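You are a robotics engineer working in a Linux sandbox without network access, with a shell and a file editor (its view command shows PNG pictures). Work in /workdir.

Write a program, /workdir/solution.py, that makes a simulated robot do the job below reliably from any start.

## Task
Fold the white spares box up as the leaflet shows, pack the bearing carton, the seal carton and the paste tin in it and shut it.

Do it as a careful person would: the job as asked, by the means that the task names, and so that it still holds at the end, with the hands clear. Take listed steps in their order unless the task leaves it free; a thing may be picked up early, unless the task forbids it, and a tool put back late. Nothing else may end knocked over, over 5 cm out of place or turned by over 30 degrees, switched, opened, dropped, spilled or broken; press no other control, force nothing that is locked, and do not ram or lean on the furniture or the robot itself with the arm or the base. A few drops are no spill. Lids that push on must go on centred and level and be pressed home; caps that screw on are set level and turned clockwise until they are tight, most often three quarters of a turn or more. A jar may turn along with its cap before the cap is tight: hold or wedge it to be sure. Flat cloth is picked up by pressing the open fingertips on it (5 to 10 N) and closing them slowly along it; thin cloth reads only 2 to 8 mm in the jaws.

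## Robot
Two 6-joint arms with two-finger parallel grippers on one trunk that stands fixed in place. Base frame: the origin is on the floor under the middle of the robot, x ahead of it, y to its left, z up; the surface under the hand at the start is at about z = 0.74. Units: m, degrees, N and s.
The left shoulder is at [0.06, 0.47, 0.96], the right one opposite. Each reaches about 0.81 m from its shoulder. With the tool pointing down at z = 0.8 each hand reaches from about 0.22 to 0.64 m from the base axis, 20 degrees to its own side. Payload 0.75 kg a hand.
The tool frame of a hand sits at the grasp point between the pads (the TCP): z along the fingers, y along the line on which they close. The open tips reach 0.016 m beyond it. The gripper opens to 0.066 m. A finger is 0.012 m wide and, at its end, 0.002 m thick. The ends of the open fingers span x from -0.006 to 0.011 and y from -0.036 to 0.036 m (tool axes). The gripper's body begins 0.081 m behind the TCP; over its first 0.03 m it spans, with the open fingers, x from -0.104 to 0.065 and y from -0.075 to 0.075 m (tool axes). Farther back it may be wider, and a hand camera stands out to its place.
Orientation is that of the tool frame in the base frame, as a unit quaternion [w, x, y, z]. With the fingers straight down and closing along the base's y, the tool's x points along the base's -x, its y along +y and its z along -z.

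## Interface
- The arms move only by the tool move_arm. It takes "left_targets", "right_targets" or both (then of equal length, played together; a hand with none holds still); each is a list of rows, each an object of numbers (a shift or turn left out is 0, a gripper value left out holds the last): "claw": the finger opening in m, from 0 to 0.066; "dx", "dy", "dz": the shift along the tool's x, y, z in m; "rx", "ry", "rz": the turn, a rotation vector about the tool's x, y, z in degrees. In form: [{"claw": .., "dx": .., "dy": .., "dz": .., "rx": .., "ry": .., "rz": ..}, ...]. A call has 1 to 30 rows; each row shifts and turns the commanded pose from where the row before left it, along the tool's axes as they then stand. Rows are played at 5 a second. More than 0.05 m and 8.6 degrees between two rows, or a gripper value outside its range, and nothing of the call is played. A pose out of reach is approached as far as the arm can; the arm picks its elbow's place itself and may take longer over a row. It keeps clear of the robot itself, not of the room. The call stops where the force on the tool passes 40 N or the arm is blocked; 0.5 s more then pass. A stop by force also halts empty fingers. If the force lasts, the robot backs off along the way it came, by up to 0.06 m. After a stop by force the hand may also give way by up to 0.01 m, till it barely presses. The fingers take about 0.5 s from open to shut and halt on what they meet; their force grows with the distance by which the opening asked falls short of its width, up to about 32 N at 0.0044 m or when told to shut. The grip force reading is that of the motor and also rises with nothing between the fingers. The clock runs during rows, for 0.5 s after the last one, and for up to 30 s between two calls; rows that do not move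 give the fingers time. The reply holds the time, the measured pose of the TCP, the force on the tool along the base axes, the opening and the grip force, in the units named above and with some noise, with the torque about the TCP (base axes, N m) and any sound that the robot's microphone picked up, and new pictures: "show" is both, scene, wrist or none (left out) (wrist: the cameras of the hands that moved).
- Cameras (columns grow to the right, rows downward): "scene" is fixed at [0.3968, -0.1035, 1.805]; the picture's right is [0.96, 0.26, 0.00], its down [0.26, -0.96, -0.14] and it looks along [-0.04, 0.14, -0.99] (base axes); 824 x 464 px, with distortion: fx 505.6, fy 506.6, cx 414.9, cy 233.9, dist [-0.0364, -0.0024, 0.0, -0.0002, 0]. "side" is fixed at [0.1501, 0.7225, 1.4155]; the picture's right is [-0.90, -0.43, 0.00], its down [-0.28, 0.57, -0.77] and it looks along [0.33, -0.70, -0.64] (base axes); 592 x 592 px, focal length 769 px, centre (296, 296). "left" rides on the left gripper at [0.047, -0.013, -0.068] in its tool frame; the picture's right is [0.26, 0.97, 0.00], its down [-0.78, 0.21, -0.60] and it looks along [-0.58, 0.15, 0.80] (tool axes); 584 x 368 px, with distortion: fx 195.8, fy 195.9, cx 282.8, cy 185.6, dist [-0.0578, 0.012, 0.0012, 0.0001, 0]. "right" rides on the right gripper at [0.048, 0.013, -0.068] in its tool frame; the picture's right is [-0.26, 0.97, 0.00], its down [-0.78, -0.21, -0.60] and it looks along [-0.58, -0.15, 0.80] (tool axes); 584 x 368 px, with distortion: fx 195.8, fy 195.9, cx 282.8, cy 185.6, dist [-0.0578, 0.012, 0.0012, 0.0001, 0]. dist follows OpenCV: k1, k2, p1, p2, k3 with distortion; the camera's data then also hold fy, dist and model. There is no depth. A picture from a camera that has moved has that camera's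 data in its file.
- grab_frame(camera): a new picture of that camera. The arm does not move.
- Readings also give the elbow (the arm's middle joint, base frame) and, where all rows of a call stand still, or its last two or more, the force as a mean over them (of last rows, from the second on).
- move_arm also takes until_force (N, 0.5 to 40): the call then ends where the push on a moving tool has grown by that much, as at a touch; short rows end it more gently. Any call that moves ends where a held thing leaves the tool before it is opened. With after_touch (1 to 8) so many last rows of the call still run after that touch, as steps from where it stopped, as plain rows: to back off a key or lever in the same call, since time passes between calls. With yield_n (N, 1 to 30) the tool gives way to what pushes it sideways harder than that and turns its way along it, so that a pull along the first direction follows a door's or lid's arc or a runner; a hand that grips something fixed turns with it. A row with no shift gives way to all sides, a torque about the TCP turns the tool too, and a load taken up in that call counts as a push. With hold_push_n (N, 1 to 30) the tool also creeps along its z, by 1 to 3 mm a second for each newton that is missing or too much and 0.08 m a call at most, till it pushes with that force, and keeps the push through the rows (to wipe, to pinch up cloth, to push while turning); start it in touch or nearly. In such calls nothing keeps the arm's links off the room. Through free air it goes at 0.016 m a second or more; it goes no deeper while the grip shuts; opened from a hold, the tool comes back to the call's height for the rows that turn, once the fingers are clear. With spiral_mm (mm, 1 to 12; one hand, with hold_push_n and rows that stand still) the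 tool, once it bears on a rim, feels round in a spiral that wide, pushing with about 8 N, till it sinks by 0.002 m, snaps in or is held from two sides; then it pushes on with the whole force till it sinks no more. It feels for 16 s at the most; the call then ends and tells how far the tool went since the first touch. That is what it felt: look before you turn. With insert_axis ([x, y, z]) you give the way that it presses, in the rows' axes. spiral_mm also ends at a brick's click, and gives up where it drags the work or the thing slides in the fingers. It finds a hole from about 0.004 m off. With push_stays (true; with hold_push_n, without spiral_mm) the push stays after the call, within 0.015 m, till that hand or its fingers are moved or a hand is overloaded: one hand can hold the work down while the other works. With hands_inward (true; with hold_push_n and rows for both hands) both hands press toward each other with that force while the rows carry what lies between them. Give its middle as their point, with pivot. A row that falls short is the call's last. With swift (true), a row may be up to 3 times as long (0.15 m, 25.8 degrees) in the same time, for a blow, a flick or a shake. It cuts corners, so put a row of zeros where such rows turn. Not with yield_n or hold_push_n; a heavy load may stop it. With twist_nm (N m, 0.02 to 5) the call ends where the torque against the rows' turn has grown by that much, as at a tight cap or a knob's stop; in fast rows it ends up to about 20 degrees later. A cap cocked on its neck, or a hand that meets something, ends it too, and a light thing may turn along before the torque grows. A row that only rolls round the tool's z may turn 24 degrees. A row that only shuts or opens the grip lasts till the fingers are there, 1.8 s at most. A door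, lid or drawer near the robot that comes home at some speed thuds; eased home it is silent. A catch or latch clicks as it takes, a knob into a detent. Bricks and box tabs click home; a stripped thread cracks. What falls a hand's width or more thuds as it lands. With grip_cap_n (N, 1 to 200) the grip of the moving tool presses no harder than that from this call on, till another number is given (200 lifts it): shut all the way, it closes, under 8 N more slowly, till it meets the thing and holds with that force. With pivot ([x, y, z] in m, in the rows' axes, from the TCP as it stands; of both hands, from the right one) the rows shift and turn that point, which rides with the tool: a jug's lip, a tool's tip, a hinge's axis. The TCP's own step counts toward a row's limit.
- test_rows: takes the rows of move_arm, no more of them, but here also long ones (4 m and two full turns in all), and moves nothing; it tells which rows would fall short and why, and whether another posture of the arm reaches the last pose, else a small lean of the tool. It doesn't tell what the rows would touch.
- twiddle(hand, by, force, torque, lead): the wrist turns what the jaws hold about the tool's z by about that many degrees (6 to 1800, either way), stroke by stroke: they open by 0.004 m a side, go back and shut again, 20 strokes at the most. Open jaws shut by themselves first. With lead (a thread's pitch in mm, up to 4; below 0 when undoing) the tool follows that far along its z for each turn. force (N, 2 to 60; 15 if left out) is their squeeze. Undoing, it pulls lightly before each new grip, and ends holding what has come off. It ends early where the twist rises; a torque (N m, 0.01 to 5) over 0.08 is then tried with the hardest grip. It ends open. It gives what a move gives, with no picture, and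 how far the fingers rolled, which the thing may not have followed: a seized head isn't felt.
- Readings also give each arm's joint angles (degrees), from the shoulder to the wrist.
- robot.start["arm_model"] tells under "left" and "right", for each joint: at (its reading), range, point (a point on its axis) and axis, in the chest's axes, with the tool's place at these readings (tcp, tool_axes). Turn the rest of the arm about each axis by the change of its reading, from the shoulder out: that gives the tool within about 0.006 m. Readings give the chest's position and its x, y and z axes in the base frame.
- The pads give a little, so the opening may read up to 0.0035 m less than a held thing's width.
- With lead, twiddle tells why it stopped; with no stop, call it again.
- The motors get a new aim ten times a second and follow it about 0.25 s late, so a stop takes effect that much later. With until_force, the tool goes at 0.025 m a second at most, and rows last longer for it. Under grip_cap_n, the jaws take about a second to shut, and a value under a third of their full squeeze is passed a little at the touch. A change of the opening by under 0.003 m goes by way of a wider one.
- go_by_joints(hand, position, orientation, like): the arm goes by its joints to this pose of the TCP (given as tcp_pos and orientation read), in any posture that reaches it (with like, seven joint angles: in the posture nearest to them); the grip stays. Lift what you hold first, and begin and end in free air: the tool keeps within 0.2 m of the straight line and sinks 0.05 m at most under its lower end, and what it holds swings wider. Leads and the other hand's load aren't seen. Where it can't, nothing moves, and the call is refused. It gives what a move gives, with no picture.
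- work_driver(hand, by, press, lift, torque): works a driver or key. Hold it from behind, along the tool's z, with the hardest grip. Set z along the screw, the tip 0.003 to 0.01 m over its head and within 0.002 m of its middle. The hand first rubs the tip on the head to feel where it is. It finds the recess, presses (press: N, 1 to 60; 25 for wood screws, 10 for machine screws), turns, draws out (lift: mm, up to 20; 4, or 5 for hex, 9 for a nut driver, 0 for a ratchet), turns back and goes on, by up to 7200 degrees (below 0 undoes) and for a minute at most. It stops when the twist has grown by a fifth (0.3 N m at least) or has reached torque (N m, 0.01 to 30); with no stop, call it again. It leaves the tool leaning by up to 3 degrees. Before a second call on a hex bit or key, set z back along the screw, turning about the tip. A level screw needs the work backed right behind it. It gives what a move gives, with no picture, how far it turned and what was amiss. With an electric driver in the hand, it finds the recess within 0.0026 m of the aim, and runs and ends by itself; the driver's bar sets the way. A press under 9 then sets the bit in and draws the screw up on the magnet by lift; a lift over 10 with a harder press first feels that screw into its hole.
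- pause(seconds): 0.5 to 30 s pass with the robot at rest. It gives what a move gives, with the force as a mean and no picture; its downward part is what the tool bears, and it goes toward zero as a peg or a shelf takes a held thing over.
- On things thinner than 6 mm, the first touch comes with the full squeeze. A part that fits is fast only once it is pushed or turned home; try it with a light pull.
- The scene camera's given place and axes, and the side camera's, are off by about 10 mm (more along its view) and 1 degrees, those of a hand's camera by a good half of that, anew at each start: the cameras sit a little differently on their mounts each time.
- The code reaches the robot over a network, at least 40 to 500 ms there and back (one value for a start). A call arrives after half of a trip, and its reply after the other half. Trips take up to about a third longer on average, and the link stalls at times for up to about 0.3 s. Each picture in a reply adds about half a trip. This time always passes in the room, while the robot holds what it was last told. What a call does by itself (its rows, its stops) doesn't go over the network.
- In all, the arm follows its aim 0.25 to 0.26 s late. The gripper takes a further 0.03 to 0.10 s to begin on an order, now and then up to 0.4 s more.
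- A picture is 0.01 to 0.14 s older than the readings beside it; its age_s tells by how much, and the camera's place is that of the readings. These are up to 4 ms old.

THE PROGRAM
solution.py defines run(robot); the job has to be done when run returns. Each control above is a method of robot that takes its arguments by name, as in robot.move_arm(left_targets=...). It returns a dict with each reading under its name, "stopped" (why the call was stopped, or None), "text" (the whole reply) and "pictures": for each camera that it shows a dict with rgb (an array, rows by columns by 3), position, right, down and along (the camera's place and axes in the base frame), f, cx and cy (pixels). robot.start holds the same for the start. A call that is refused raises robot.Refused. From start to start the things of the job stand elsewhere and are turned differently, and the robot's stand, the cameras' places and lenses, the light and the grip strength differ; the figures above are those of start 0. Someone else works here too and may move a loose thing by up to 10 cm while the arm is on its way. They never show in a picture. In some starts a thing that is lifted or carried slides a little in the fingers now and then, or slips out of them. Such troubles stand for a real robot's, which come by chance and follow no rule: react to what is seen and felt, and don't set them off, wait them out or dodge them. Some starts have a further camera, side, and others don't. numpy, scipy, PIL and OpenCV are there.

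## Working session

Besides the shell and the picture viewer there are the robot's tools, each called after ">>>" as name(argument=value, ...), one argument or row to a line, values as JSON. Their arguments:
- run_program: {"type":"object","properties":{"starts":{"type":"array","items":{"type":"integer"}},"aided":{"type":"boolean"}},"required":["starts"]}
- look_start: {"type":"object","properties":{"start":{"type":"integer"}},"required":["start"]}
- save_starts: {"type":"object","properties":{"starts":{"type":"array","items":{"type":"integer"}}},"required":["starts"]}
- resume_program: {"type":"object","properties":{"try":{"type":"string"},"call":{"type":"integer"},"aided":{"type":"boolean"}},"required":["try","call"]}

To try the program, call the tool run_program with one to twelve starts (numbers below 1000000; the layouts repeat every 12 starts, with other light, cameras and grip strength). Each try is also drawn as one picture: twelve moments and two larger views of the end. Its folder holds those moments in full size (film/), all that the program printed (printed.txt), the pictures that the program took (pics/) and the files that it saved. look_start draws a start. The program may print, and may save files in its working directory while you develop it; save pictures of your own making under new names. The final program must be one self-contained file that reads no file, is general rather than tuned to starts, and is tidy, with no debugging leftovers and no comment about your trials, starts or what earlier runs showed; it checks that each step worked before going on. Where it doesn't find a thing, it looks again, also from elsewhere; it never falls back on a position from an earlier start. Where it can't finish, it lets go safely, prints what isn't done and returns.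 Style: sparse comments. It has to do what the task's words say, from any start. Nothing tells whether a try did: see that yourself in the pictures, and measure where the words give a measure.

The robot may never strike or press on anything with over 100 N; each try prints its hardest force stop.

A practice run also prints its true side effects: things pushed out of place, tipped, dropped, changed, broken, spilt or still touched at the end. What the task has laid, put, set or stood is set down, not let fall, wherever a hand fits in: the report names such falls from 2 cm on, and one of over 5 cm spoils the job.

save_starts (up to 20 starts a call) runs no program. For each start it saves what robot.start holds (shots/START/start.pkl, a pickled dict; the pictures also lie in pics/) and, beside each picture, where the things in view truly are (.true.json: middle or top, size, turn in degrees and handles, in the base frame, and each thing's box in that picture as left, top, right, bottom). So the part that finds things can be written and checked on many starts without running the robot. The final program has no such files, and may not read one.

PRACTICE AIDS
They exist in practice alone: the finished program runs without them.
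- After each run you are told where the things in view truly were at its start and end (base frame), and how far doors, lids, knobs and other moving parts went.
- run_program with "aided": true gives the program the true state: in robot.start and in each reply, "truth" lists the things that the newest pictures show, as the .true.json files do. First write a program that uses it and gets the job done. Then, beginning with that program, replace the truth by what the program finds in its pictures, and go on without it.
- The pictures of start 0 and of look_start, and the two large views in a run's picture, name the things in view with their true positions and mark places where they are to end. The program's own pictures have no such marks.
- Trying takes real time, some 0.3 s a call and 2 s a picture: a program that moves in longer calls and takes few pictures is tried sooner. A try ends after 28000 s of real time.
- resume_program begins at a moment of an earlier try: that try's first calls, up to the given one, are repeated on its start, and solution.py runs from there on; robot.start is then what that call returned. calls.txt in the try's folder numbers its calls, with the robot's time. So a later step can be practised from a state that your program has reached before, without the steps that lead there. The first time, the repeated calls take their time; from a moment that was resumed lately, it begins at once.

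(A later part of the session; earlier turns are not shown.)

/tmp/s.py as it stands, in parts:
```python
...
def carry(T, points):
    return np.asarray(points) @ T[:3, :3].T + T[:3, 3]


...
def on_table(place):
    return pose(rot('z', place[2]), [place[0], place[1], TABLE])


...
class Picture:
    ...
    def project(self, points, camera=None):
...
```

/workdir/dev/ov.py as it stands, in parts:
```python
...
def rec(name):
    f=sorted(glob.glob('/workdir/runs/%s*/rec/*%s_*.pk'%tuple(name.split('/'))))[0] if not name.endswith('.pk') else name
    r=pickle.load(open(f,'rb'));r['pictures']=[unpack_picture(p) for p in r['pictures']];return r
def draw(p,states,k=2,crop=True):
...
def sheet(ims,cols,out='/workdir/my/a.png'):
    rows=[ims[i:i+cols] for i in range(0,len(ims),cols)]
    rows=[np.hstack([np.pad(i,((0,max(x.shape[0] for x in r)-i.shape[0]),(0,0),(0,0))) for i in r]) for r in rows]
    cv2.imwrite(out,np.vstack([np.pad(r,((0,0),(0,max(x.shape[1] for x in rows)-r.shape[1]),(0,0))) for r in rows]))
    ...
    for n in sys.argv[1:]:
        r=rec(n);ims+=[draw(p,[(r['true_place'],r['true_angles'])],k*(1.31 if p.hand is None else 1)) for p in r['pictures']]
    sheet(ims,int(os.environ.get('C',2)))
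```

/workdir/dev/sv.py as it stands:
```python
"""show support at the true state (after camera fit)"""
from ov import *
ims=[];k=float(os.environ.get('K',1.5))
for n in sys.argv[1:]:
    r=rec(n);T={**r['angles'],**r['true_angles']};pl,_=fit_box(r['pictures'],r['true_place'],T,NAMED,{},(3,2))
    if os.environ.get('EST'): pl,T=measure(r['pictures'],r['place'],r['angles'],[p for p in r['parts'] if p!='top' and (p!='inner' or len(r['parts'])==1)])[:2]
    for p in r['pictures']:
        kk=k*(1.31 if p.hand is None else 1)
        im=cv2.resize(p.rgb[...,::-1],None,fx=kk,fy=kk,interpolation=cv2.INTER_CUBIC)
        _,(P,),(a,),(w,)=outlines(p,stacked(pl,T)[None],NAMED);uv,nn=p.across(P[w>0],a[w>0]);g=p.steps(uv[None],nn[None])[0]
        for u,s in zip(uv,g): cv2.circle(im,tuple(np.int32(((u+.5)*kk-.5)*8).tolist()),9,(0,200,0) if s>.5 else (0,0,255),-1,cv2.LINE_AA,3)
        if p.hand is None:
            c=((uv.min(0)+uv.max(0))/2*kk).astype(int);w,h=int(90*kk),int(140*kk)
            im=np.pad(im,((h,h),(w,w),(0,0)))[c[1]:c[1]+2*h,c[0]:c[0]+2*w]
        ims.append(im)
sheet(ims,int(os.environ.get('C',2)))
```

```bash
cd /workdir && cp -r src src_048 && cat > dev/a <<'E'
#!/bin/bash
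# anomalies
/workdir/dev/l "$@" | grep -E '^==|!|TROUBLE|RESCUED|TILT|\[[0-9]+\]|FAILED|CRASH|UTC' | grep -v 'heard: click' | sed -E 's/: [^=!]*\| (=>|!)/ \1/; s/ +/ /g; s/\(ck ([0-9]+)\)/#\1/g; s/the box is not where it was/MOVED/' | cut -c1-${W:-200}
E
chmod +x dev/a; dev/a -r 048
```

```text
== /workdir/runs/048_start12
194 side+ R -60,0,1 0 0,60,35,-60,0 => 405,-35,2 Eff-3 Ebf-37 0.94/81 !!TRUE -1,0,0 Eff-39 #224 
244 side- L -60,0,1 0 0,-60,22,60,-45 => 411,-38,0 Sn78 Efn-23 Ebn-23 0.95/82 !!TRUE -1,0,0 Eff-39 #273 
273 side- L -60,0,1 0 0,-60,22,60,-135 => 411,-39,0 Sn92 Efn-40 Ebn7 0.93/60 !!TRUE -1,-1,0 Eff-39 Ebn-41 #305 
311 slide R 0,0,1 382,-25,3 => 381,-24,3 0.91/96 !!TRUE 0,0,0 Ebn-41 #327 
327 front ear+ L -50,4,-1 169 -40,-110,8,60,0 => 380,-24,3 Eff90 0.95/35 !!TRUE 0,0,0 Ebn-41 #351 => 380,-24,3 0.90/24 !!TRUE 0,0,0 Ebn-41 #357 
357 front ear- R 50,12,-1 169 50,165,22,-90,-135 => 379,-24,4 Sn87 Efn91 0.89/31 !!TRUE 0,0,0 Ebn-40 #383 => 380,-24,4 0.94/24 !!TRUE 0,0,0 Ebn-40 #389 
389 back ear+ R 0,0,1 169 0,110,8,-60,90 => 380,-22,4 Ebf91 0.94/27 !!TRUE 0,0,0 Ebn-40 #418 => 380,-22,4 Ebn-40 0.91/19 #424 
 [529] stopped in row 1 (left hand): the held thing left the tool
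 [585] stopped in row 2 (right hand): the held thing left the tool
840 lid R 0,0,1 0,5,22,-30,-90 => 412,4,1 B27 L53 0.68/77 !!TRUE -1,0,0 B42 L35 RESCUED #888 => 411,5,1 Sn93 T87 I92 0.69/13 #894 
979 lid R -1 0,0,1 => 405,18,2 B73 L77 0.64/47 !!TRUE -2,6,0 B88 L94 RESCUED #1031 
== /workdir/runs/048_start13
FAILED fold_sides: no side is up n=278 t=462 real=453 cpu=27 Sn27
== /workdir/runs/048_start14
326 front ear- R 50,8,-1 169 50,165,35,-90,-90 => 382,-28,3 Efn91 0.75/31 !!TRUE 0,0,0 Sn83 #352 => 382,-28,3 Sn88 0.86/32 #358 
418 back ear- R 0,0,1 169 40,110,8,-30,-90 => 379,-25,3 0.86/23 !!TRUE 0,0,0 Sn89 #444 
 [494] stopped in row 1 (right hand): the force on the tool passed its limit at 40 N (the readings are from after the stop)
494 TROUBLE the front wall is not locked (an arm was stopped in row 1 (right hand): the force on the tool passed its limit at 40 N) 0.00 ; 
 [496] stopped in row 5 (left hand): the held thing left the tool
 [497] stopped (left hand): the held thing left the tool
=> 409,-14,2 F49 T39 I71 0.80/46 !!TRUE 0,0,0 I100 #509 
FAILED fold_lid: the box cannot be made out n=941 t=1945 real=1754 cpu=124 Sn90 Sf89 Efn90 Eff90 Ebn92 Ebf90 F89 T87 I92 B43 L35 Wn94 Wf90 K65
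== /workdir/runs/048_start15
 [109] stopped in row 2 (right hand): the held thing left the tool
236 side- L -30,0,1 0 0,-60,35,60,-45 => 386,-35,0 Efn-12 Ebn-39 0.93/89 !!TRUE 0,-1,0 Efn-38 #265 
## fold_ears t=482 => 386,-34,-1 0.93/34 !!TRUE 0,0,0 Efn-38 #271 
271 front ear+ L -50,8,-1 169 -40,-110,8,90,0 => 384,-35,0 Eff89 0.95/38 !!TRUE 0,-1,0 Efn-38 #295 => 383,-34,0 Efn-39 0.95/23 #301 
301 front ear- R 50,8,-1 169 50,165,35,-90,-45 => 383,-35,0 Efn89 0.81/30 !!TRUE 0,0,1 Sn80 #325 => 383,-35,0 0.94/32 #331 
363 back ear- R 0,0,-1 82 0,110,8,90,0 => 381,-31,0 0.88/19 !!TRUE 0,0,0 Ebn42 #390 
390 back ear- R 0,0,1 169 40,110,8,-30,-90 => 379,-29,0 0.91/27 !!TRUE 0,0,0 Sn88 #414 
414 inner L 12,0,1 8 33,56,42 => 379,-35,-1 I4 0.88/94 !!TRUE 0,0,0 Sn88 #434 
455 seal carton 0.93 464,267,174 err -2,0,0; => 379,-35,-1 0.89/396 !!TRUE 0,0,0 Sn88 #461 
461 slide R -60,10,-1 405,-25,3 => 405,-23,3 0.91/102 !!TRUE 0,0,0 Sn88 #478 
 [494] stopped in row 1 (left hand): the held thing left the tool
T79 I100 b6,2,1 o13 e-4,1,-9 F4 | b6,2,1 o9 e-4,1,-9 F8 | b6,2,1 o30 e-4,1,-9 F10 | b6,2,1 o0 e8,-4,-1 F20 | => 411,-22,4 F87 0.69/23 !!TRUE -1,0,0 Sn89 #535 
535 wing+ R -15,-10,-1 8 33,47,43 => 406,-21,3 Wf14 0.85/60 !!TRUE 0,0,1 Sn89 #555 
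555 wing+ R 10,-10,-1 23 47,42,94 => 403,-22,3 Wf29 0.87/60 !!TRUE 0,-1,0 Sn89 #575 
575 wing+ R -15,-10,-1 28 47,21,131 => 397,-22,2 0.87/50 !!TRUE 1,-1,0 Sn89 #596 
596 wing+ R -15,-10,-1 44 40,7,172 => 392,-22,1 Wf96 0.89/55 !!TRUE 0,-1,0 Sn89 #617 
617 slide L 0,0,-1 425,-30,8: !!PEEK False 0,1,0 
621 TROUBLE the box is not within reach (MOVED) 0.00 ; => 391,-22,1 0.81/95 !!TRUE -1,0,1 Sn89 #629 
629 slide L 0,0,-1 425,-30,8: !!PEEK False 1,0,-1 
633 TROUBLE the box is not within reach (MOVED) 0.00 ; => 391,-21,1 0.83/92 !!TRUE 0,0,1 Sn89 #641 
641 slide L 0,0,-1 425,-30,8: !!PEEK False 0,0,-1 
645 TROUBLE the box is not within reach (MOVED) 0.00 ; => 391,-21,1 0.82/91 !!TRUE 0,0,1 Sn89 #653 
653 slide L 0,0,-1 425,-30,8: !!PEEK False 0,0,-1 
657 TROUBLE the box is not within reach (MOVED) 0.00 ; => 391,-21,1 0.82/89 !!TRUE 0,0,1 Sn89 #665 
FAILED fold_lid: the box is not within reach (MOVED) n=665 t=1287 real=1318 cpu=77 Sn89 Sf89 Efn90 Eff90 Ebn91 Ebf88 F90 T80 I99 Wf96
== /workdir/runs/048_start16
93 side+ L 60,-20,-1 0 0,-60,8,-60,45 => 406,-36,14 Sf89 Eff-34 Ebf10 0.90/85 !!TRUE 0,-1,0 Ebf-38 #124 
124 side- R 30,0,-1 8 33,55,42 => 407,-33,15 Sn14 0.84/58 !!TRUE 0,0,0 Ebf-38 #144 
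144 side- R 0,0,-1 0 40,60,46,-30,0 => 407,-32,15 Sn82 Efn-36 Ebn-33 0.93/95 !!TRUE 0,0,0 Ebf-38 #173 
173 side- R 0,0,-1 0 40,60,46,-30,0 => 406,-32,16 Sn92 Efn-42 Ebn-41 0.92/97 !!TRUE -1,0,0 Ebf-38 #204 
## fold_ears t=363 => 407,-32,16 0.93/31 !!TRUE 0,0,0 Ebf-38 #210 
210 slide R 0,0,1 382,-25,3 => 381,-25,3 0.91/84 !!TRUE 0,-1,0 Ebf-38 #225 
225 front ear+ L -50,4,-1 169 -40,-110,8,-90,0 => 382,-25,3 Eff91 0.93/35 !!TRUE 0,-1,0 Ebf-38 #251 => 381,-24,3 0.89/18 #257 
257 front ear- R 50,12,-1 169 50,165,22,-90,-135 => 381,-24,3 Sn85 Efn91 0.91/29 !!TRUE -1,0,0 Ebf-38 #283 => 382,-24,3 Ebf-38 0.94/21 #289 
 [387] stopped in row 2 (left hand): the held thing left the tool
 [456] stopped in row 3 (left hand): the held thing left the tool
 [757] stopped in row 2 (right hand): the held thing left the tool
812 lid R 0,0,1 0,5,22,-30,-90 => 415,8,2 L40 0.71/96 !!TRUE 1,2,0 L36 #860 => 415,6,2 0.69/27 #866 
949 lid R -1 0,0,1 => 407,12,3 L71 0.69/52 !!TRUE 1,1,0 B88 L95 RESCUED #1001 
== /workdir/runs/048_start17
208 side- L -60,0,1 0 0,-60,22,60,135 => 390,-42,0 Efn-7 Ebn-38 0.94/96 !!TRUE 0,0,0 Efn-38 #238 
## fold_ears t=453 => 390,-42,0 0.94/32 !!TRUE 1,0,0 Efn-38 #244 
244 front ear+ L -50,12,-1 169 0,-110,8,-30,0 => 387,-42,0 Eff89 0.96/37 !!TRUE 1,0,0 Efn-38 #270 => 386,-42,0 Efn-39 0.93/7 => 386,-42,0 0.89/30 #284 
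375 back ear- R 0,0,1 169 40,110,8,-30,-90 => 383,-39,0 0.88/25 !!TRUE 0,0,0 Sn89 #402 
791 lid R 0,0,-1 0,5,22,-30,-90 => 415,-11,2 B37 L43 0.73/104 !!TRUE 1,0,1 B43 L36 #837 => 415,-11,2 0.72/20 !!TRUE 0,0,0 L36 #843 
927 lid R -1 0,0,1 => 409,-1,3 B93 L75 0.62/38 !!TRUE 2,0,0 L92 RESCUED #979 
== /workdir/runs/048_start18
 [432] stopped in row 1 (left hand): the held thing left the tool
473 front L -35,0,1 15,-30,46,30,0 -70,35,0,-90: !!PEEK False -1,-1,1 
483 TROUBLE the front wall is not locked (MOVED) 0.00 ; => 415,-19,4 T87 0.74/15 #495 
495 front L -35,0,1 15,-30,46,30,0 -70,35,0,-90: !!PEEK False -1,0,1 
504 TROUBLE the front wall is not locked (MOVED) 0.00 ; => 414,-20,4 0.76/19 #516 
516 front L -35,0,1 15,-30,46,30,0 -70,35,0,-90: !!PEEK False 0,0,0 
525 TROUBLE the front wall is not locked (MOVED) 0.00 ; => 414,-20,4 0.77/20 #537 
FAILED fold_front: the front wall is not locked (MOVED) n=537 t=1072 real=1126 cpu=72 Sn89 Sf89 Efn90 Eff90 Ebn90 Ebf91 F90 T77 I102
== /workdir/runs/048_start19
 [123] stopped in row 7 (left hand): the held thing left the tool
 [124] stopped (left hand): the held thing left the tool
136 TROUBLE the box is not within reach (no arm can get at the box) 0.00 ; => 349,-43,32 0.98/52 #144 
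162 side+ R -60,0,1 0 0,60,35,-60,0 => 404,-34,1 Ebf-37 0.93/68 !!TRUE 0,0,0 Eff-38 #191 
211 side- L -60,0,1 0 0,-60,22,60,-45 => 412,-35,-1 Sn79 Efn-20 Ebn-21 0.94/92 !!TRUE 0,0,0 Eff-38 #240 
240 side- L -60,0,1 0 0,-60,22,60,135 => 411,-36,-2 Sn94 Efn-40 Ebn-1 0.91/86 !!TRUE 0,-1,0 Eff-38 Ebn-42 #272 
## fold_ears t=549 => 412,-36,-2 Eff-38 0.92/35 !!TRUE 1,0,0 Ebn-42 #278 
278 slide R 0,0,-1 382,-25,3 => 380,-26,3 0.90/89 !!TRUE 1,0,0 Ebn-42 #296 
296 front ear+ L -50,4,-1 169 -40,-110,8,90,0 => 379,-25,4 Eff90 0.93/33 !!TRUE 1,-1,0 Ebn-42 #321 => 379,-25,4 0.86/17 !!TRUE 1,0,0 Ebn-42 #327 
327 front ear- R 50,8,-1 169 50,165,35,-90,-90 => 378,-24,4 Sn88 Efn92 0.86/31 !!TRUE 1,0,0 Ebn-42 #353 => 378,-24,4 0.93/27 !!TRUE 1,0,0 Ebn-42 #359 
359 back ear+ R 0,0,1 169 -40,110,8,-60,45 => 377,-23,4 Ebf90 0.92/24 !!TRUE 1,0,0 Ebn-42 #388 => 377,-23,4 Ebn-43 0.90/24 #394 
 [460] stopped in row 2 (left hand): the held thing left the tool
 [507] stopped in row 1 (left hand): the held thing left the tool
 [540] stopped in row 6 (left hand): the held thing left the tool
 [541] stopped (left hand): the held thing left the tool
=> 413,-15,3 F50 T39 I71 0.89/52 !!TRUE 1,-1,0 I99 #551 
570 seal carton 0.90 436,270,200 err 1,0,2; => 414,-15,3 0.84/352 !!TRUE 1,-1,0 I99 #576 
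 [591] stopped in row 16 (left hand): the force on the tool passed its limit at 40 N (the readings are from after the stop)
591 TROUBLE the front wall is not locked (an arm was stopped in row 16 (left hand): the force on the tool passed its limit at 40 N) 0.00 ; => 414,-16,3 0.86/55 !!TRUE 0,-1,0 I99 #602 
620 top R 87 => 419,-11,2 F48 T38 I69 0.87/81 !!TRUE 0,-1,0 F52 I92 #655 
 [776] stopped in row 2 (right hand): the force on the tool passed its limit at 40 N (the readings are from after the stop)
776 TROUBLE a lid wing is not up (an arm was stopped in row 2 (right hand): the force on the tool passed its limit at 40 N) 0.00 ; => 391,-7,-8 Wf97 0.84/32 #784 
1161 lid R -1 0,0,1 => 408,4,1 B76 L76 0.63/49 !!TRUE -1,-1,-1 B88 L93 RESCUED #1212 
== /workdir/runs/048_start20
 [172] right hand out of reach, approached as far as the arm can: row 7 (row 7: the arm would meet the robot's body; short by 0.005 m and 0.0 degrees)
519 TROUBLE an ear is not in (no arm can get at the back ear-) 0.00 ; => 373,-174,-26 0.87/34 #525 
 [686] stopped in row 5 (left hand): the held thing left the tool
 [688] stopped (left hand): the held thing left the tool
Sn88 F90 T60 I119 b7,1,4 o10 e-1,1,-3 F6 | b8,1,4 o0 e2,1,-24 F31 | b9,1,5 o0 e2,2,-24 F32 | b9,2,5 o0 e3,2,-25 F38 | b9,2,5 o0 e3,2,-25 F38 | b9,2,5 o0 e3,2,-25 F38 | I116 b9,2,4 o13 e0,1,-2 F2 | I12
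 [753] stopped in row 1 (left hand): the held thing left the tool
T81 I99 o13 e-4,1,-10 F10 | o9 e-4,0,-10 F6 | o30 e-2,2,-9 F8 | o0 e0,-2,-1 F25 | => 388,-159,-29 Sn87 F97 0.58/10 !!TRUE 2,-1,0 Sf89 F90 #789 
 [1032] stopped in row 1 (right hand): the held thing left the tool
1097 lid R 0,0,1 0,20,22,0,135 => 418,-97,-9 B36 0.77/157 !!TRUE 2,4,0 B40 L34 #1147 => 419,-95,-10 F98 0.74/15 !!TRUE 2,5,0 F90 #1153 
1157 TROUBLE the box is not within reach (MOVED) 0.00 ; => 419,-95,-9 0.70/76 !!TRUE 2,5,0 F90 #1164 
1164 slide R 0,0,1 420,-125,-11: !!PEEK True -2,-5,0 o2 e0,1,-1 F18 | => 417,-126,-11 0.72/82 !!TRUE 2,5,0 F90 #1181 
1187 TROUBLE the paste tin is not packed (no arm can take the paste tin there) 0.00 ; => 417,-129,-11 F94 0.79/295 #1194 
1200 TROUBLE the paste tin is not packed (no arm can take the paste tin there) 0.00 ; => 417,-129,-11 0.80/298 #1207 
1213 TROUBLE the paste tin is not packed (no arm can take the paste tin there) 0.00 ; => 417,-130,-11 0.79/300 #1220 
1226 TROUBLE the paste tin is not packed (no arm can take the paste tin there) 0.00 ; => 417,-130,-11 0.79/300 #1233 
1239 TROUBLE the paste tin is not packed (no arm can take the paste tin there) 0.00 ; => 417,-130,-11 0.79/298 #1246 
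1252 TROUBLE the paste tin is not packed (no arm can take the paste tin there) 0.00 ; => 417,-130,-11 0.80/302 #1259 
FAILED pack_all: the paste tin is not packed (no arm can take the paste tin there) n=1259 t=2509 real=2186 cpu=144 Sn89 Sf89 Efn90 Eff90 Ebn90 Ebf90 F90 T82 I98 B40 L34 Wn94 Wf94 K57
== /workdir/runs/048_start21
 [209] stopped in row 2 (right hand): the held thing left the tool
220 side- L -30,0,1 0 0,-60,35,60,-45 => 417,-36,3 Sn80 Efn-31 0.93/101 !!TRUE -1,-1,0 Ebn-32 #248 
 [800] stopped in row 1 (right hand): the held thing left the tool
832 slide L 0,0,1 415,-20,1: !!PEEK False 1,0,0 
836 TROUBLE the box is not within reach (MOVED) 0.00 ; => 414,17,2 0.80/103 #844 
884 lid R 0,0,-1 0,5,22,-30,90 => 415,-14,1 B30 L51 0.66/118 !!TRUE 1,2,0 B43 L36 #933 => 415,-16,1 0.70/29 !!TRUE 2,1,0 B43 L36 #939 
961 paste tin 0.88 418,-54,0 err 1,-1,0; => 415,-16,1 0.66/290 !!TRUE 1,1,0 L36 #967 
989 seal carton 0.77 380,-1,2 err -1,0,0; => 414,-16,1 0.67/294 !!TRUE 0,0,0 L36 #995 
1002 TROUBLE the bearing carton is not packed (the bearing carton is not where it was) 0.00 ; => 413,-16,1 0.67/292 !!TRUE 0,0,0 L36 #1009 
1033 bearing carton 0.84 449,6,92 err 0,-2,0; => 413,-16,1 0.68/295 !!TRUE 0,0,0 L36 #1039 
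1039 lid R -1 0,0,1 => 413,-11,1 B92 L82 K85 0.68/36 !!TRUE 0,1,0 L93 #1091 
1091 lid R -1 0,0,1 => 411,-11,-1 B78 L73 0.58/43 !!TRUE -1,-7,0 B88 L95 RESCUED #1143 
== /workdir/runs/048_start22
216 side- L -60,0,1 0 0,-60,22,60,-45 => 409,-38,1 Sn81 Efn-5 Ebn-33 0.93/106 !!TRUE 0,-1,0 Efn-32 #244 
 [458] stopped in row 2 (left hand): the held thing left the tool
 [502] stopped in row 2 (left hand): the held thing left the tool
 [503] stopped (left hand): the held thing left the tool
956 lid R -1 0,0,1 => 409,14,1 B95 L77 0.71/37 !!TRUE 2,-1,0 B88 L95 RESCUED #1007 
== /workdir/runs/048_start23
 [160] right hand out of reach, approached as far as the arm can: row 5 (row 5: the arm would meet the robot's body; short by 0.013 m and 1.0 degrees)
283 side- L -60,10,-1 -12 40,-60,8,-60,0 => 370,-156,-32 Sn78 Efn-26 Ebn10 0.92/91 !!TRUE 0,-1,0 Ebn-25 #310 
 [498] right hand out of reach, approached as far as the arm can: row 1 (row 1: the arm would meet the robot's body; short by 0.005 m and 1.0 degrees)
 [635] stopped in row 9 (left hand): the held thing left the tool
 [637] stopped (left hand): the held thing left the tool
 [638] stopped in row 1 (left hand): the held thing left the tool
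 [716] stopped in row 2 (right hand): the held thing left the tool
 [898] stopped in row 2 (right hand): the force on the tool passed its limit at 40 N (the readings are from after the stop)
898 TROUBLE a lid wing is not up (an arm was stopped in row 2 (right hand): the force on the tool passed its limit at 40 N) 0.00 ; => 445,-129,-8 Wn96 0.80/60 #906 
 [1080] right hand out of reach, approached as far as the arm can: row 1 (row 1: the arm can't take that pose from this posture; short by 0.0 m and 3.0 degrees)
1154 lid R -1 0,0,1 => 428,-97,-13 L78 0.71/36 !!TRUE 1,-1,0 L94 RESCUED #1206 
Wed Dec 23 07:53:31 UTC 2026
```

```bash
cd /workdir && for s in 12 14 15 17 18 19 20; do echo "== $s"; sed -n '/## fold_front/,/## fold_lid/p' runs/048_start$s/log.txt | grep . | grep -vE ' (slide|inner|seal carton|bearing carton|paste tin) |##|PEEK|not where' | sed -E 's/ ?b-?[0-9]+,-?[0-9]+,-?[0-9]+//g; s/ +/ /g; s/the held thing left the tool/LEFT/; s/stopped //' | tr '\n' ' ' | cut -c1-1900; echo; done
```

```text
== 12
512 front L -35,0,1 15,-30,46,30,0 -70,35,0,-90: F8 T12 I47 o0 e5,1,5 F5 | F78 T-0 I22 o0 e1,-2,1 F11 | F90 T17 I48 o45 e-1,-1,1 F15 | T96 I64 o30 e-5,-3,-4 F15 | T69 I109 o10 e-5,-6,-2 F8 |  528 top R 73:   [529] in row 1 (left hand): LEFT  [531] heard: click, click F90 T80 I100 o9 e-3,2,-9 F5 | o0 e-1,0,-1 F4 | o30 e-3,1,-9 F2 | o0 e-1,0,-1 F7 | => 410,-21,3 0.80/9 (ck 554)  

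== 14
479 front L -35,0,1 15,-30,46,30,0 -70,35,0,-90: F10 T12 I46 o0 e6,1,6 F4 | F79 T-0 I21 o0 e1,-2,1 F12 | F90 T14 I49 o44 e-1,-2,2 F13 | T18 I136 o30 e-6,-4,-5 F12 | T43 I128 o15 e-8,-6,-9 F6 |   [494] in row 1 (right hand): the force on the tool passed its limit at 40 N (the readings are from after the stop) 494 TROUBLE the front wall is not locked (an arm was in row 1 (right hand): the force on the tool passed its limit at 40 N) 0.00 ;   [496] in row 5 (left hand): LEFT  [497] (left hand): LEFT => 409,-14,2 F49 T39 I71 0.80/46 !!TRUE 0,0,0 I100 (ck 509)  509 front L -35,0,1 15,-30,46,30,0 -70,40,0,-90: Efn89 F52 T26 I74 o0 e2,-1,4 F3 | F84 o0 e-1,-2,1 F10 | Efn92 Eff91 F78 o45 e0,2,-5 F12 | F90 T40 I122 o30 e-4,3,-10 F14 | T57 o9 e-5,-2,-10 F2 |  527 top R 77: Sn90 Efn90 F90 T60 I120 o9 e-5,1,-10 F5 | o0 e0,0,1 F10 | o0 e0,0,1 F14 | o0 e0,0,1 F25 | o0 e0,0,1 F26 | T66 I114 o0 e0,0,0 F29 |   [540] heard: click, click T83 I97 o13 e-4,2,-10 F8 | o9 e-4,1,-10 F10 | o31 e-3,2,-10 F2 | T89 I91 o0 e0,-2,-2 F29 | => 407,-15,1 0.77/17 (ck 556)  

== 15
478 front L -35,0,1 15,-30,46,30,0 -70,35,0,-90: Sn88 Ebn91 F11 T12 I45 o0 e7,1,7 F5 | F78 T-0 I22 o0 e2,-1,1 F11 | Eff91 F90 T17 I50 o45 e0,-2,1 F14 | Efn90 T65 I96 o30 e-4,-1,-4 F11 | T68 I112 o9 e-5,-4,-6 F14 |   [494] in row 1 (left hand): LEFT 497 top R 73: Sn88 Efn90 Ebn91 F90 T66 I114 o9 e-4,-3,-7 F6 | o0 e8,11,30 F7 | o0 e13,4,18 F3 | o0 e11,1,10 F4 | o0 e8,-2,2 F9 | o0 e8,-2,1 F11 | T69 I109 o13 e-4,-2,-7 F5 | o8 e-4,-1,-7 F6 | o0 e9,-2,1 F18 | o14 e-4,0,-7 F8 | o8 e-4,0,-10 F5 | o0 e9,-3,1 F12 | T73 I106 o14 e-5,1,-9 F15 | o9 e-5,1,-9 F6 | o0 e8,-3,0 F15 |   [519] heard: click, click T79 I100 o13 e-4,1,-9 F4 | o9 e-4,1,-9 F8 | o30 e-4,1,-9 F10 | o0 e8,-4,-1 F20 | => 411,-22,4 F87 0.69/23 !!TRUE -1,0,0 Sn89 (ck 535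)  

== 17
422 front L -35,0,1 15,-30,46,30,0 -70,30,0,-90: Sn89 F8 T12 I47 o0 e5,1,5 F5 | F83 T-0 I22 o0 e3,-5,12 F15 | F91 T15 I50 o44 e-1,-3,2 F15 | Efn90 T25 I130 o31 e-6,-5,-5 F14 | T56 I123 o9 e-7,-6,-10 F16 |  439 top R 74: Sn89 Ebf89 F90 T60 I120 o9 e-6,-1,-10 F4 | o0 e-1,1,2 F6 | o0 e-1,1,1 F16 | T76 I104 o0 e-1,0,0 F22 |   [450] heard: click, click T80 I101 o0 e-1,0,-1 F21 | I99 o30 e-5,2,-10 F3 | T82 o0 e-1,-1,-1 F26 | => 387,-44,-3 0.77/15 (ck 465)  

== 18
416 front L -35,0,1 15,-30,46,30,0 -70,35,0,-90: F10 T12 I46 o0 e5,1,7 F7 | Ebf97 F70 T1 I21 o0 e1,-1,1 F11 | F90 T13 I46 o44 e-1,-2,2 F14 | T88 I76 o31 e-5,-5,-3 F12 | Ebf92 T72 I101 o14 e-6,-11,-1 F5 |   [432] in row 1 (left hand): LEFT 435 top R 68: F90 T77 I103 o9 e-5,-7,-1 F10 | o0 e5,6,28 F11 | o0 e5,3,19 F4 | o0 e2,-2,7 F3 | o0 e0,-4,-2 F4 | o0 e-1,-7,-6 F6 | o13 e-4,-2,-6 F6 | o9 e-4,-2,-7 F7 | o0 e0,-7,-6 F11 | o13 e-4,-1,-7 F5 | o9 e-4,-1,-7 F9 | o0 e0,-7,-6 F13 | o13 e-3,0,-7 F5 | o9 e-3,0,-8 F12 | o0 e0,-7,-6 F15 | o13 e-3,0,-8 F5 | o9 e-3,0,-8 F7 | o30 e-2,-1,-6 F4 | o0 e-1,-7,-6 F16 | => 415,-19,4 F87 T85 I91 0.76/11 (ck 473)  

== 19
 [460] in row 2 (left hand): LEFT => 378,-32,4 I4 0.81/75 (ck 471)  491 front L -35,0,1 15,-30,46,30,0 -70,35,0,-90: F11 T12 I45 o0 e6,1,7 F6 | F83 T0 I22 o0 e4,-4,11 F13 | F90 T14 I49 o44 e-1,-2,2 F14 | T20 I134 o30 e-6,-4,-3 F13 | T47 I127 o12 e-7,-6,-9 F3 |   [507] in row 1 (left hand): LEFT 510 top R 77: Efn90 F90 T60 I119 o9 e-5,1,-10 F4 | o0 e4,6,30 F5 | o0 e5,-1,19 F5 | o0 e3,-4,8 F4 | o0 e2,-8,0 F4 | o0 e0,-11,-8 F6 | T56 o11 e-6,1,-10 F3 | o8 e-5,1,-10 F6 | o0 e0,-11,-8 F7 | o14 e-5,1,-10 F11 | o8 e-5,1,-10 F16 | o0 e1,-11,-8 F11 | T57 o14 e-4,2,-10 F15 | o8 e-4,2,-10 F10 | o0 e1,-12,-8 F14 | o13 e-4,2,-10 F10 | o8 e-4,2,-10 F11 | T51 I114 o30 e-4,1,-10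 F12 | o0 e2,-12,-8 F18 |   [540] in row 6 (left hand): LEFT  [541] (left hand): LEFT => 413,-15,3 F50 T39 I71 0.89/52 !!TRUE 1,-1,0 I99 (ck 551)  576 front L -35,0,1 15,-30,46,30,0 -70,40,0,-90: Efn90 F52 T24 I75 o0 e4,-3,7 F4 | F85 o0 e-1,-1,1 F12 | Efn92 Eff92 F91 o43 e0,-4,13 F22 |   [591] in row 16 (left hand): the force on the tool passed its limit at 40 N (the readings are from after the stop) 591 TROUBLE the front wall is not locked (an arm was in row 16 (left hand): the force on the tool passed its limit at 40 N) 0.00 ; => 414,-16,3 0.86/55 !!TRUE 0,-1,0 I99 (ck 602)  602 front L -35,0,1 15,-30,46,30,0 -70,40,0,-90: Eff93 Ebn91 Ebf88 T24 I75 o0 e2,-1,4 F4 | F86 o0 e0,-2,2 F13 | F80 o45 e0,2,-4 F12 | Sf90 Eff90 F72 T9 I111 o45 e-2,0,5 F19 | o45 e-2,-8,5 F12 |  620 top R 87: Sf90 Efn90 Ebn91 F73 T9 I111 o45 e-2,-7,5 F10 | o0 e-1,-1,2 F7 | o0 e-1,-1,1 F14 | o0 e0,-1,1 F22 | o0 e0,-1,1 F28 | o0 e0,0,1 F32 | o44 e-1,-7,4 F11 | o44 e-1,-7,4 F11 | o0 e0,0,1 F34 | o44 e-1,-6,4 F12 | o44 e-1,-6,4 F10 | o0 e0,0,1 F32 | o44 e-1,-6,4 F11 | o44 e-1,-6,4 F11 | o0 e0,0,1 F33 | o44 e-1,-6,4 F11 | o44 e-1,-6,4 F10 | o44 e-1,-6,4 F10 | o0 e0,0,1 F32 | => 419,-11,2 F48 T38 I69 0.87/81 !!TRUE 0,-1,0 F52 I92 (ck 655)  655 

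== 20
669 front L 35,-30,1 30,-20,8,30,90 70,-20,0,90: T19 I50 o0 e6,7,6 F4 | F87 T6 I23 o0 e4,-3,10 F6 | Eff100 F91 T22 I48 o44 e-1,-1,1 F14 | Sn84 Efn90 Eff92 T29 I104 o32 e0,-8,19 F26 | Eff90 T37 I113 o23 e1,-11,16 F17 |  685 top R 73:   [686] in row 5 (left hand): LEFT  [688] (left hand): LEFT Sn88 F90 T60 I119 o10 e-1,1,-3 F6 | o0 e2,1,-24 F31 | o0 e2,2,-24 F32 | o0 e3,2,-25 F38 | o0 e3,2,-25 F38 | o0 e3,2,-25 F38 | I116 o13 e0,1,-2 F2 | I120 o9 e1,2,-2 F2 | o0 e2,3,-26 F37 | T58 I116 o16 e1,1,-2 F6 | I121 o9 e1,2,-1 F4 | o0 e1,3,-27 F38 | I118 o13 e1,2,-1 F3 | I121 o9 e1,2,-1 F5 | o0 e1,3,-28 F37 | I118 o13 e2,2,-1 F4 | I120 o9 e3,4,0 F7 | T49 I111 o31 e4,2,1 F9 | o0 e-7,-3,-53 F24 | => 405,-170,-25 Sn84 Sf81 F50 T40 I73 0.87/121 !!TRUE 2,-2,-1 I105 (ck 721)  736 front L 35,-20,1 30,-20,22,90,-90 70,-35,17,90: Efn89 Eff88 T34 o0 e1,-2,1 F4 | Sf80 Eff110 F88 T30 I64 o0 e-2,-3,-1 F13 | Efn92 Eff92 F80 o44 e-3,2,-5 F15 | Sn87 Sf88 Efn90 Eff90 F89 T48 I112 o30 e-9,0,-11 F19 | T59 I120 o9 e-8,-1,-10 F21 |   [753] in row 1 (left hand): LEFT 756 top R 75: Sn88 Sf89 F90 T60 I119 o9 e-6,-1,-10 F6 | o0 e-1,3,15 F13 | o0 e0,0,6 F3 | o0 e-1,-1,1 F11 | o0 e0,-1,1 F16 | o0 e0,-1,1 F21 | T71 I108 o13 e-5,0,-10 F5 | T74 o9 e-5,-1,-10 F11 | o0 e0,-2,-1 F22 |   [772] heard: click, click T81 I99 o13 e-4,1,-10 F10 | o9 e-4,0,-10 F6 | o30 e-2,2,-9 F8 | o0 e0,-2,-1 F25 | => 388,-159,-29 Sn87 F97 0.58/10 !!TRUE 2,-1,0 Sf89 F90 (ck 789)  
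```

```bash
cd /workdir && grep . runs/048_start13/log.txt | cut -c1-260 | tail -14; grep . runs/048_start14/log.txt | tail -3 | cut -c1-700; grep -E '^(363|331) ' runs/048_start15/log.txt | cut -c1-300
```

```text
77 seal carton 0.93 525,230,266 err -1,-2,0; 
77 paste tin 0.92 625,232,0 err -2,-3,0; (ck 78) 
## fold_sides t=115 
78 side- R 60,0,1 8 33,55,42: 0 o56 e-3,0,1 F22 | 10 o56 e-2,0,1 F27 | 19 o55 e-1,1,0 F27 | 29 o54 e0,1,0 F28 | 38 o53 e2,3,0 F31 | => 471,-49,-1 Sn15 0.94/70 (ck 98) 
98 side- R 60,-10,-1 15 33,54,62: 15 o60 e-7,-1,1 F25 | 18 o56 e-3,-1,1 F25 | 28 o56 e-1,1,0 F28 | 38 o55 e0,2,0 F27 | 48 o54 e1,3,1 F30 | => 478,-48,-1 Sn22 0.93/94 (ck 118) 
118 side- R 60,-10,1 17 33,52,72: 22 o61 e-6,-2,1 F25 | 32 o57 e-2,-1,1 F26 | 43 o55 e0,0,0 F27 | 55 o53 e1,1,1 F27 | 66 o50 e3,2,1 F30 | => 483,-48,-1 Sn20 0.95/97 (ck 138) 
138 side- R 60,-10,1 17 33,52,69: 21 o60 e-6,-2,1 F27 | 29 o56 e-2,-1,1 F27 | 40 o54 e-1,0,0 F27 | 51 o53 e1,1,0 F29 | 62 o51 e2,3,1 F30 | => 490,-46,-1 Sn22 0.94/100 (ck 158) 
158 side- R 60,-10,1 17 33,52,72: 22 o56 e-3,-1,1 F27 | 33 o56 e-2,-1,0 F29 | 44 o53 e0,1,0 F26 | 56 o51 e2,2,0 F29 | 67 o49 e3,3,0 F30 | => 496,-45,-1 Sn19 0.96/98 (ck 178) 
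178 side- R 60,-10,1 16 26,55,58: 20 o56 e-4,-1,1 F27 | 28 o55 e-2,-1,1 F29 | 36 o54 e-2,0,0 F26 | 45 o52 e0,1,0 F28 | 54 o51 e1,2,0 F28 | => 502,-44,0 Sn19 0.94/100 (ck 198) 
198 side- R 60,-10,1 16 26,55,59: 20 o56 e-4,0,1 F26 | 29 o55 e-3,0,1 F28 | 37 o54 e-2,0,0 F29 | 46 o52 e-1,1,0 F27 | 54 o51 e1,2,0 F29 | => 507,-43,0 Sn27 0.92/101 (ck 218) 
218 side- R 60,-20,1 20 26,20,110: 28 o56 e-5,-1,1 F25 | 32 o56 e-3,-1,1 F27 | 37 o57 e-2,1,1 F26 | 46 o56 e-1,1,1 F29 | 54 o54 e1,2,1 F28 | => 516,-42,0 Sn19 0.95/99 (ck 238) 
238 side- R 60,-10,1 16 26,55,58: 19 o55 e-4,-1,1 F28 | 27 o54 e-3,-1,1 F27 | 36 o54 e-2,0,0 F28 | 45 o52 e0,0,0 F28 | 53 o51 e1,1,0 F28 | => 522,-41,-1 Sn26 0.93/104 (ck 258) 
258 side- R 60,-20,1 19 26,20,110: 28 o58 e-2,-2,1 F25 | 36 o56 e-1,-2,1 F28 | 42 o56 e0,-1,0 F27 | 48 o56 e1,1,1 F28 | 58 o54 e2,1,1 F23 | => 531,-40,-1 Sn26 0.93/103 (ck 278) 
FAILED fold_sides: no side is up n=278 t=462 real=453 cpu=27 Sn27
852 lid R 1,46,1 -20,-10,8,30,-45: Eff90 L61 o2 e0,-1,0 F19 | => 412,8,2  0.81/163 (ck 877) 
877 lid R 0,0,-1 0,5,22,-30,90: Eff90 L64 o0 e0,-2,-2 F11 | B6 L72 o0 e-1,1,-1 F6 | B10 o0 e2,-1,-3 F9 | B22 L60 o0 e4,-2,-1 F22 | B58 L39 o0 e4,5,13 F8 | B78 o0 e4,5,15 F6 | B90 L29 o0 e2,6,15 F10 | => 412,8,2  0.39/0 => 412,8,2  0.36/21 => 412,8,2  0.28/20 
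FAILED fold_lid: the box cannot be made out n=941 t=1945 real=1754 cpu=124 Sn90 Sf89 Efn90 Eff90 Ebn92 Ebf90 F89 T87 I92 B43 L35 Wn94 Wf90 K65
331 back ear+ R 0,0,1 169 0,110,8,30,-90: 31 o2 e-1,2,-4 F14 | 98 o2 e-4,2,-2 F12 | 165 o2 e-7,3,-3 F20 | => 382,-32,0 Sn82 Ebf89 0.97/33 (ck 357) => 382,-31,0  0.91/26 (ck 363) 
363 back ear- R 0,0,-1 82 0,110,8,90,0: 1 o2 e3,3,1 F5 | 40 o2 e1,2,1 F6 | 81 o2 e0,1,-2 F8 | => 381,-31,0  0.88/19   !!TRUE 0,0,0 Ebn42 (ck 390) 
```

```bash
cd /workdir && ls runs/048_start14/rec | tail -3; K=1.0 C=4 dev/py dev/sv.py 048_start12/0888 $(ls runs/048_start14/rec/*loc.pk | tail -3 | head -1) 048_start12/1031 048_start17/0979 048_start21/1143 048_start23/1206
```

```text
0925_loc.pk
0933_loc.pk
0941_loc.pk
```

View /workdir/my/a.png

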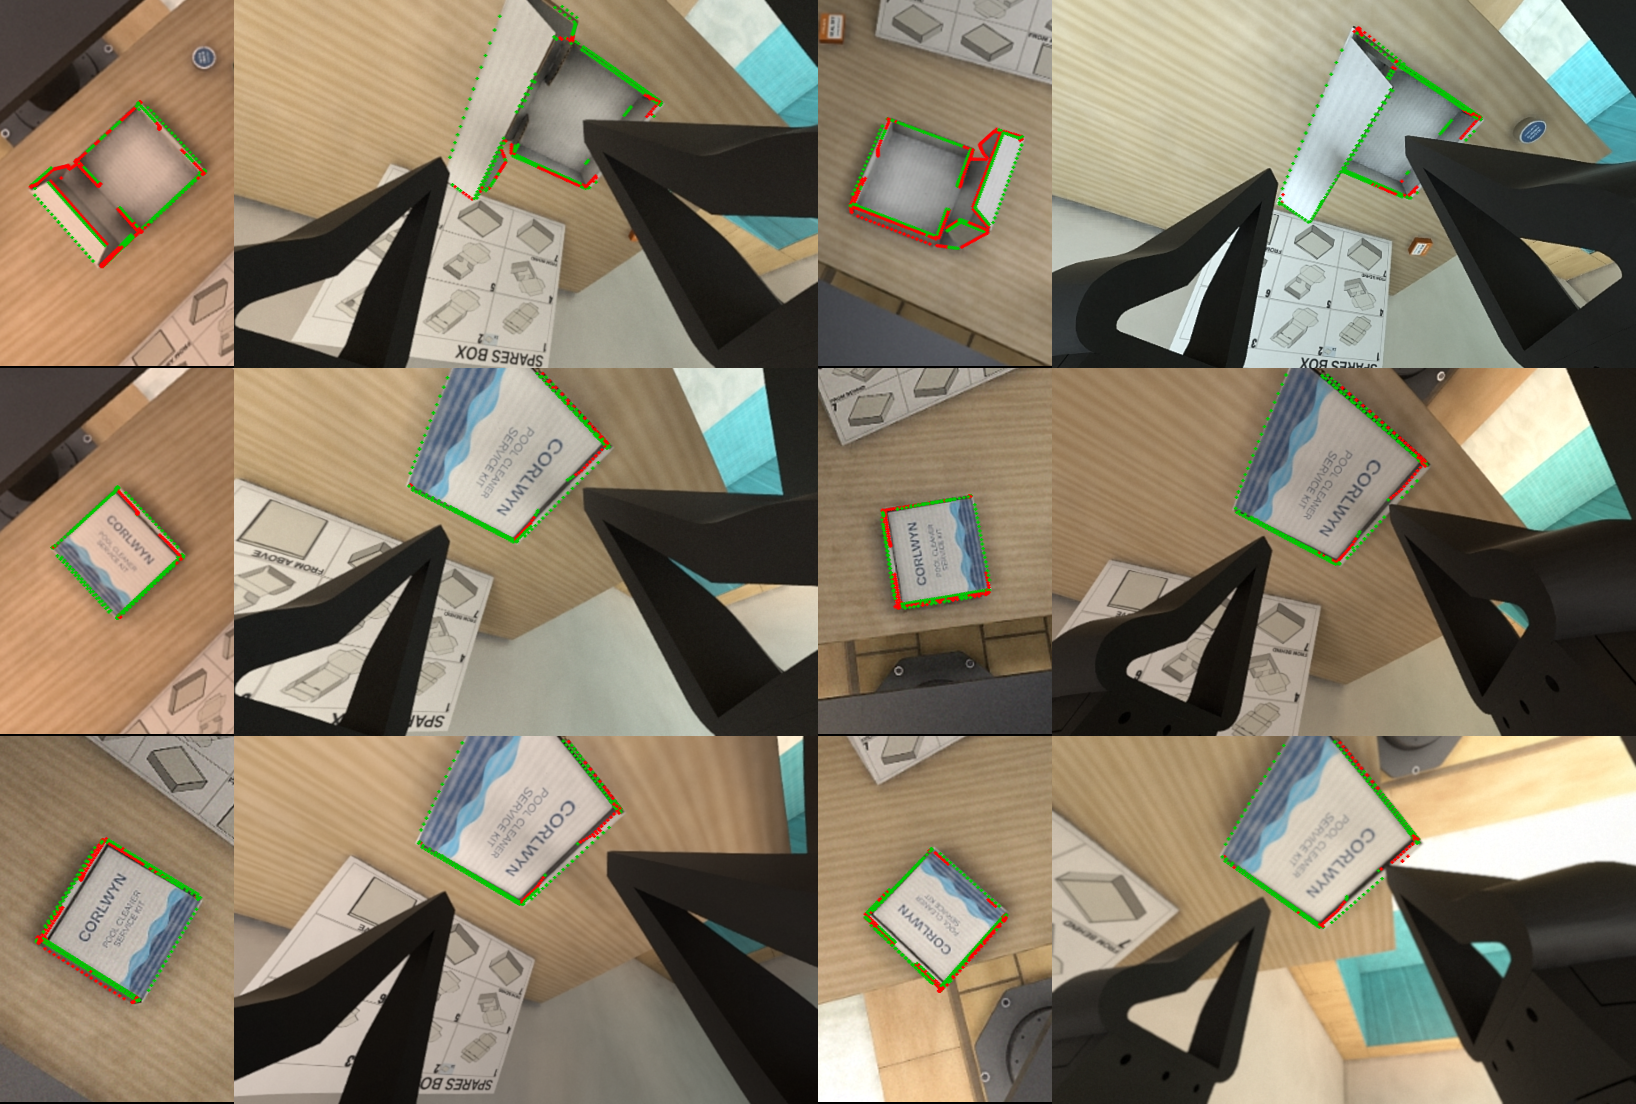

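```bash
cd /workdir && dev/py - <<'E'
from ov import *
ims=[]
for n in('048_start14/0925','048_start12/0888','048_start21/0933','048_start20/1147'):
    r=rec(n);p=r['pictures'][0];c=p.project(carry(on_table(r['true_place']),[0,-.03,.03])).astype(int);s=np.s_[max(0,c[1]-85):c[1]+85,c[0]-85:c[0]+85]
    t=np.log(p.soft[...,2]+10)-np.log(p.soft[...,0]+10)
    g=lambda a,k:np.repeat(np.clip(128+k*(a[s]-np.median(a[s])),0,255).astype(np.uint8)[...,None],3,2)
    ims.append(cv2.resize(np.vstack([p.rgb[s][...,::-1],g(p.pale,300),g(t,400)]),None,fx=1.8,fy=1.8,interpolation=cv2.INTER_CUBIC))
sheet(ims,4)
E
```

```text
(no output)
```

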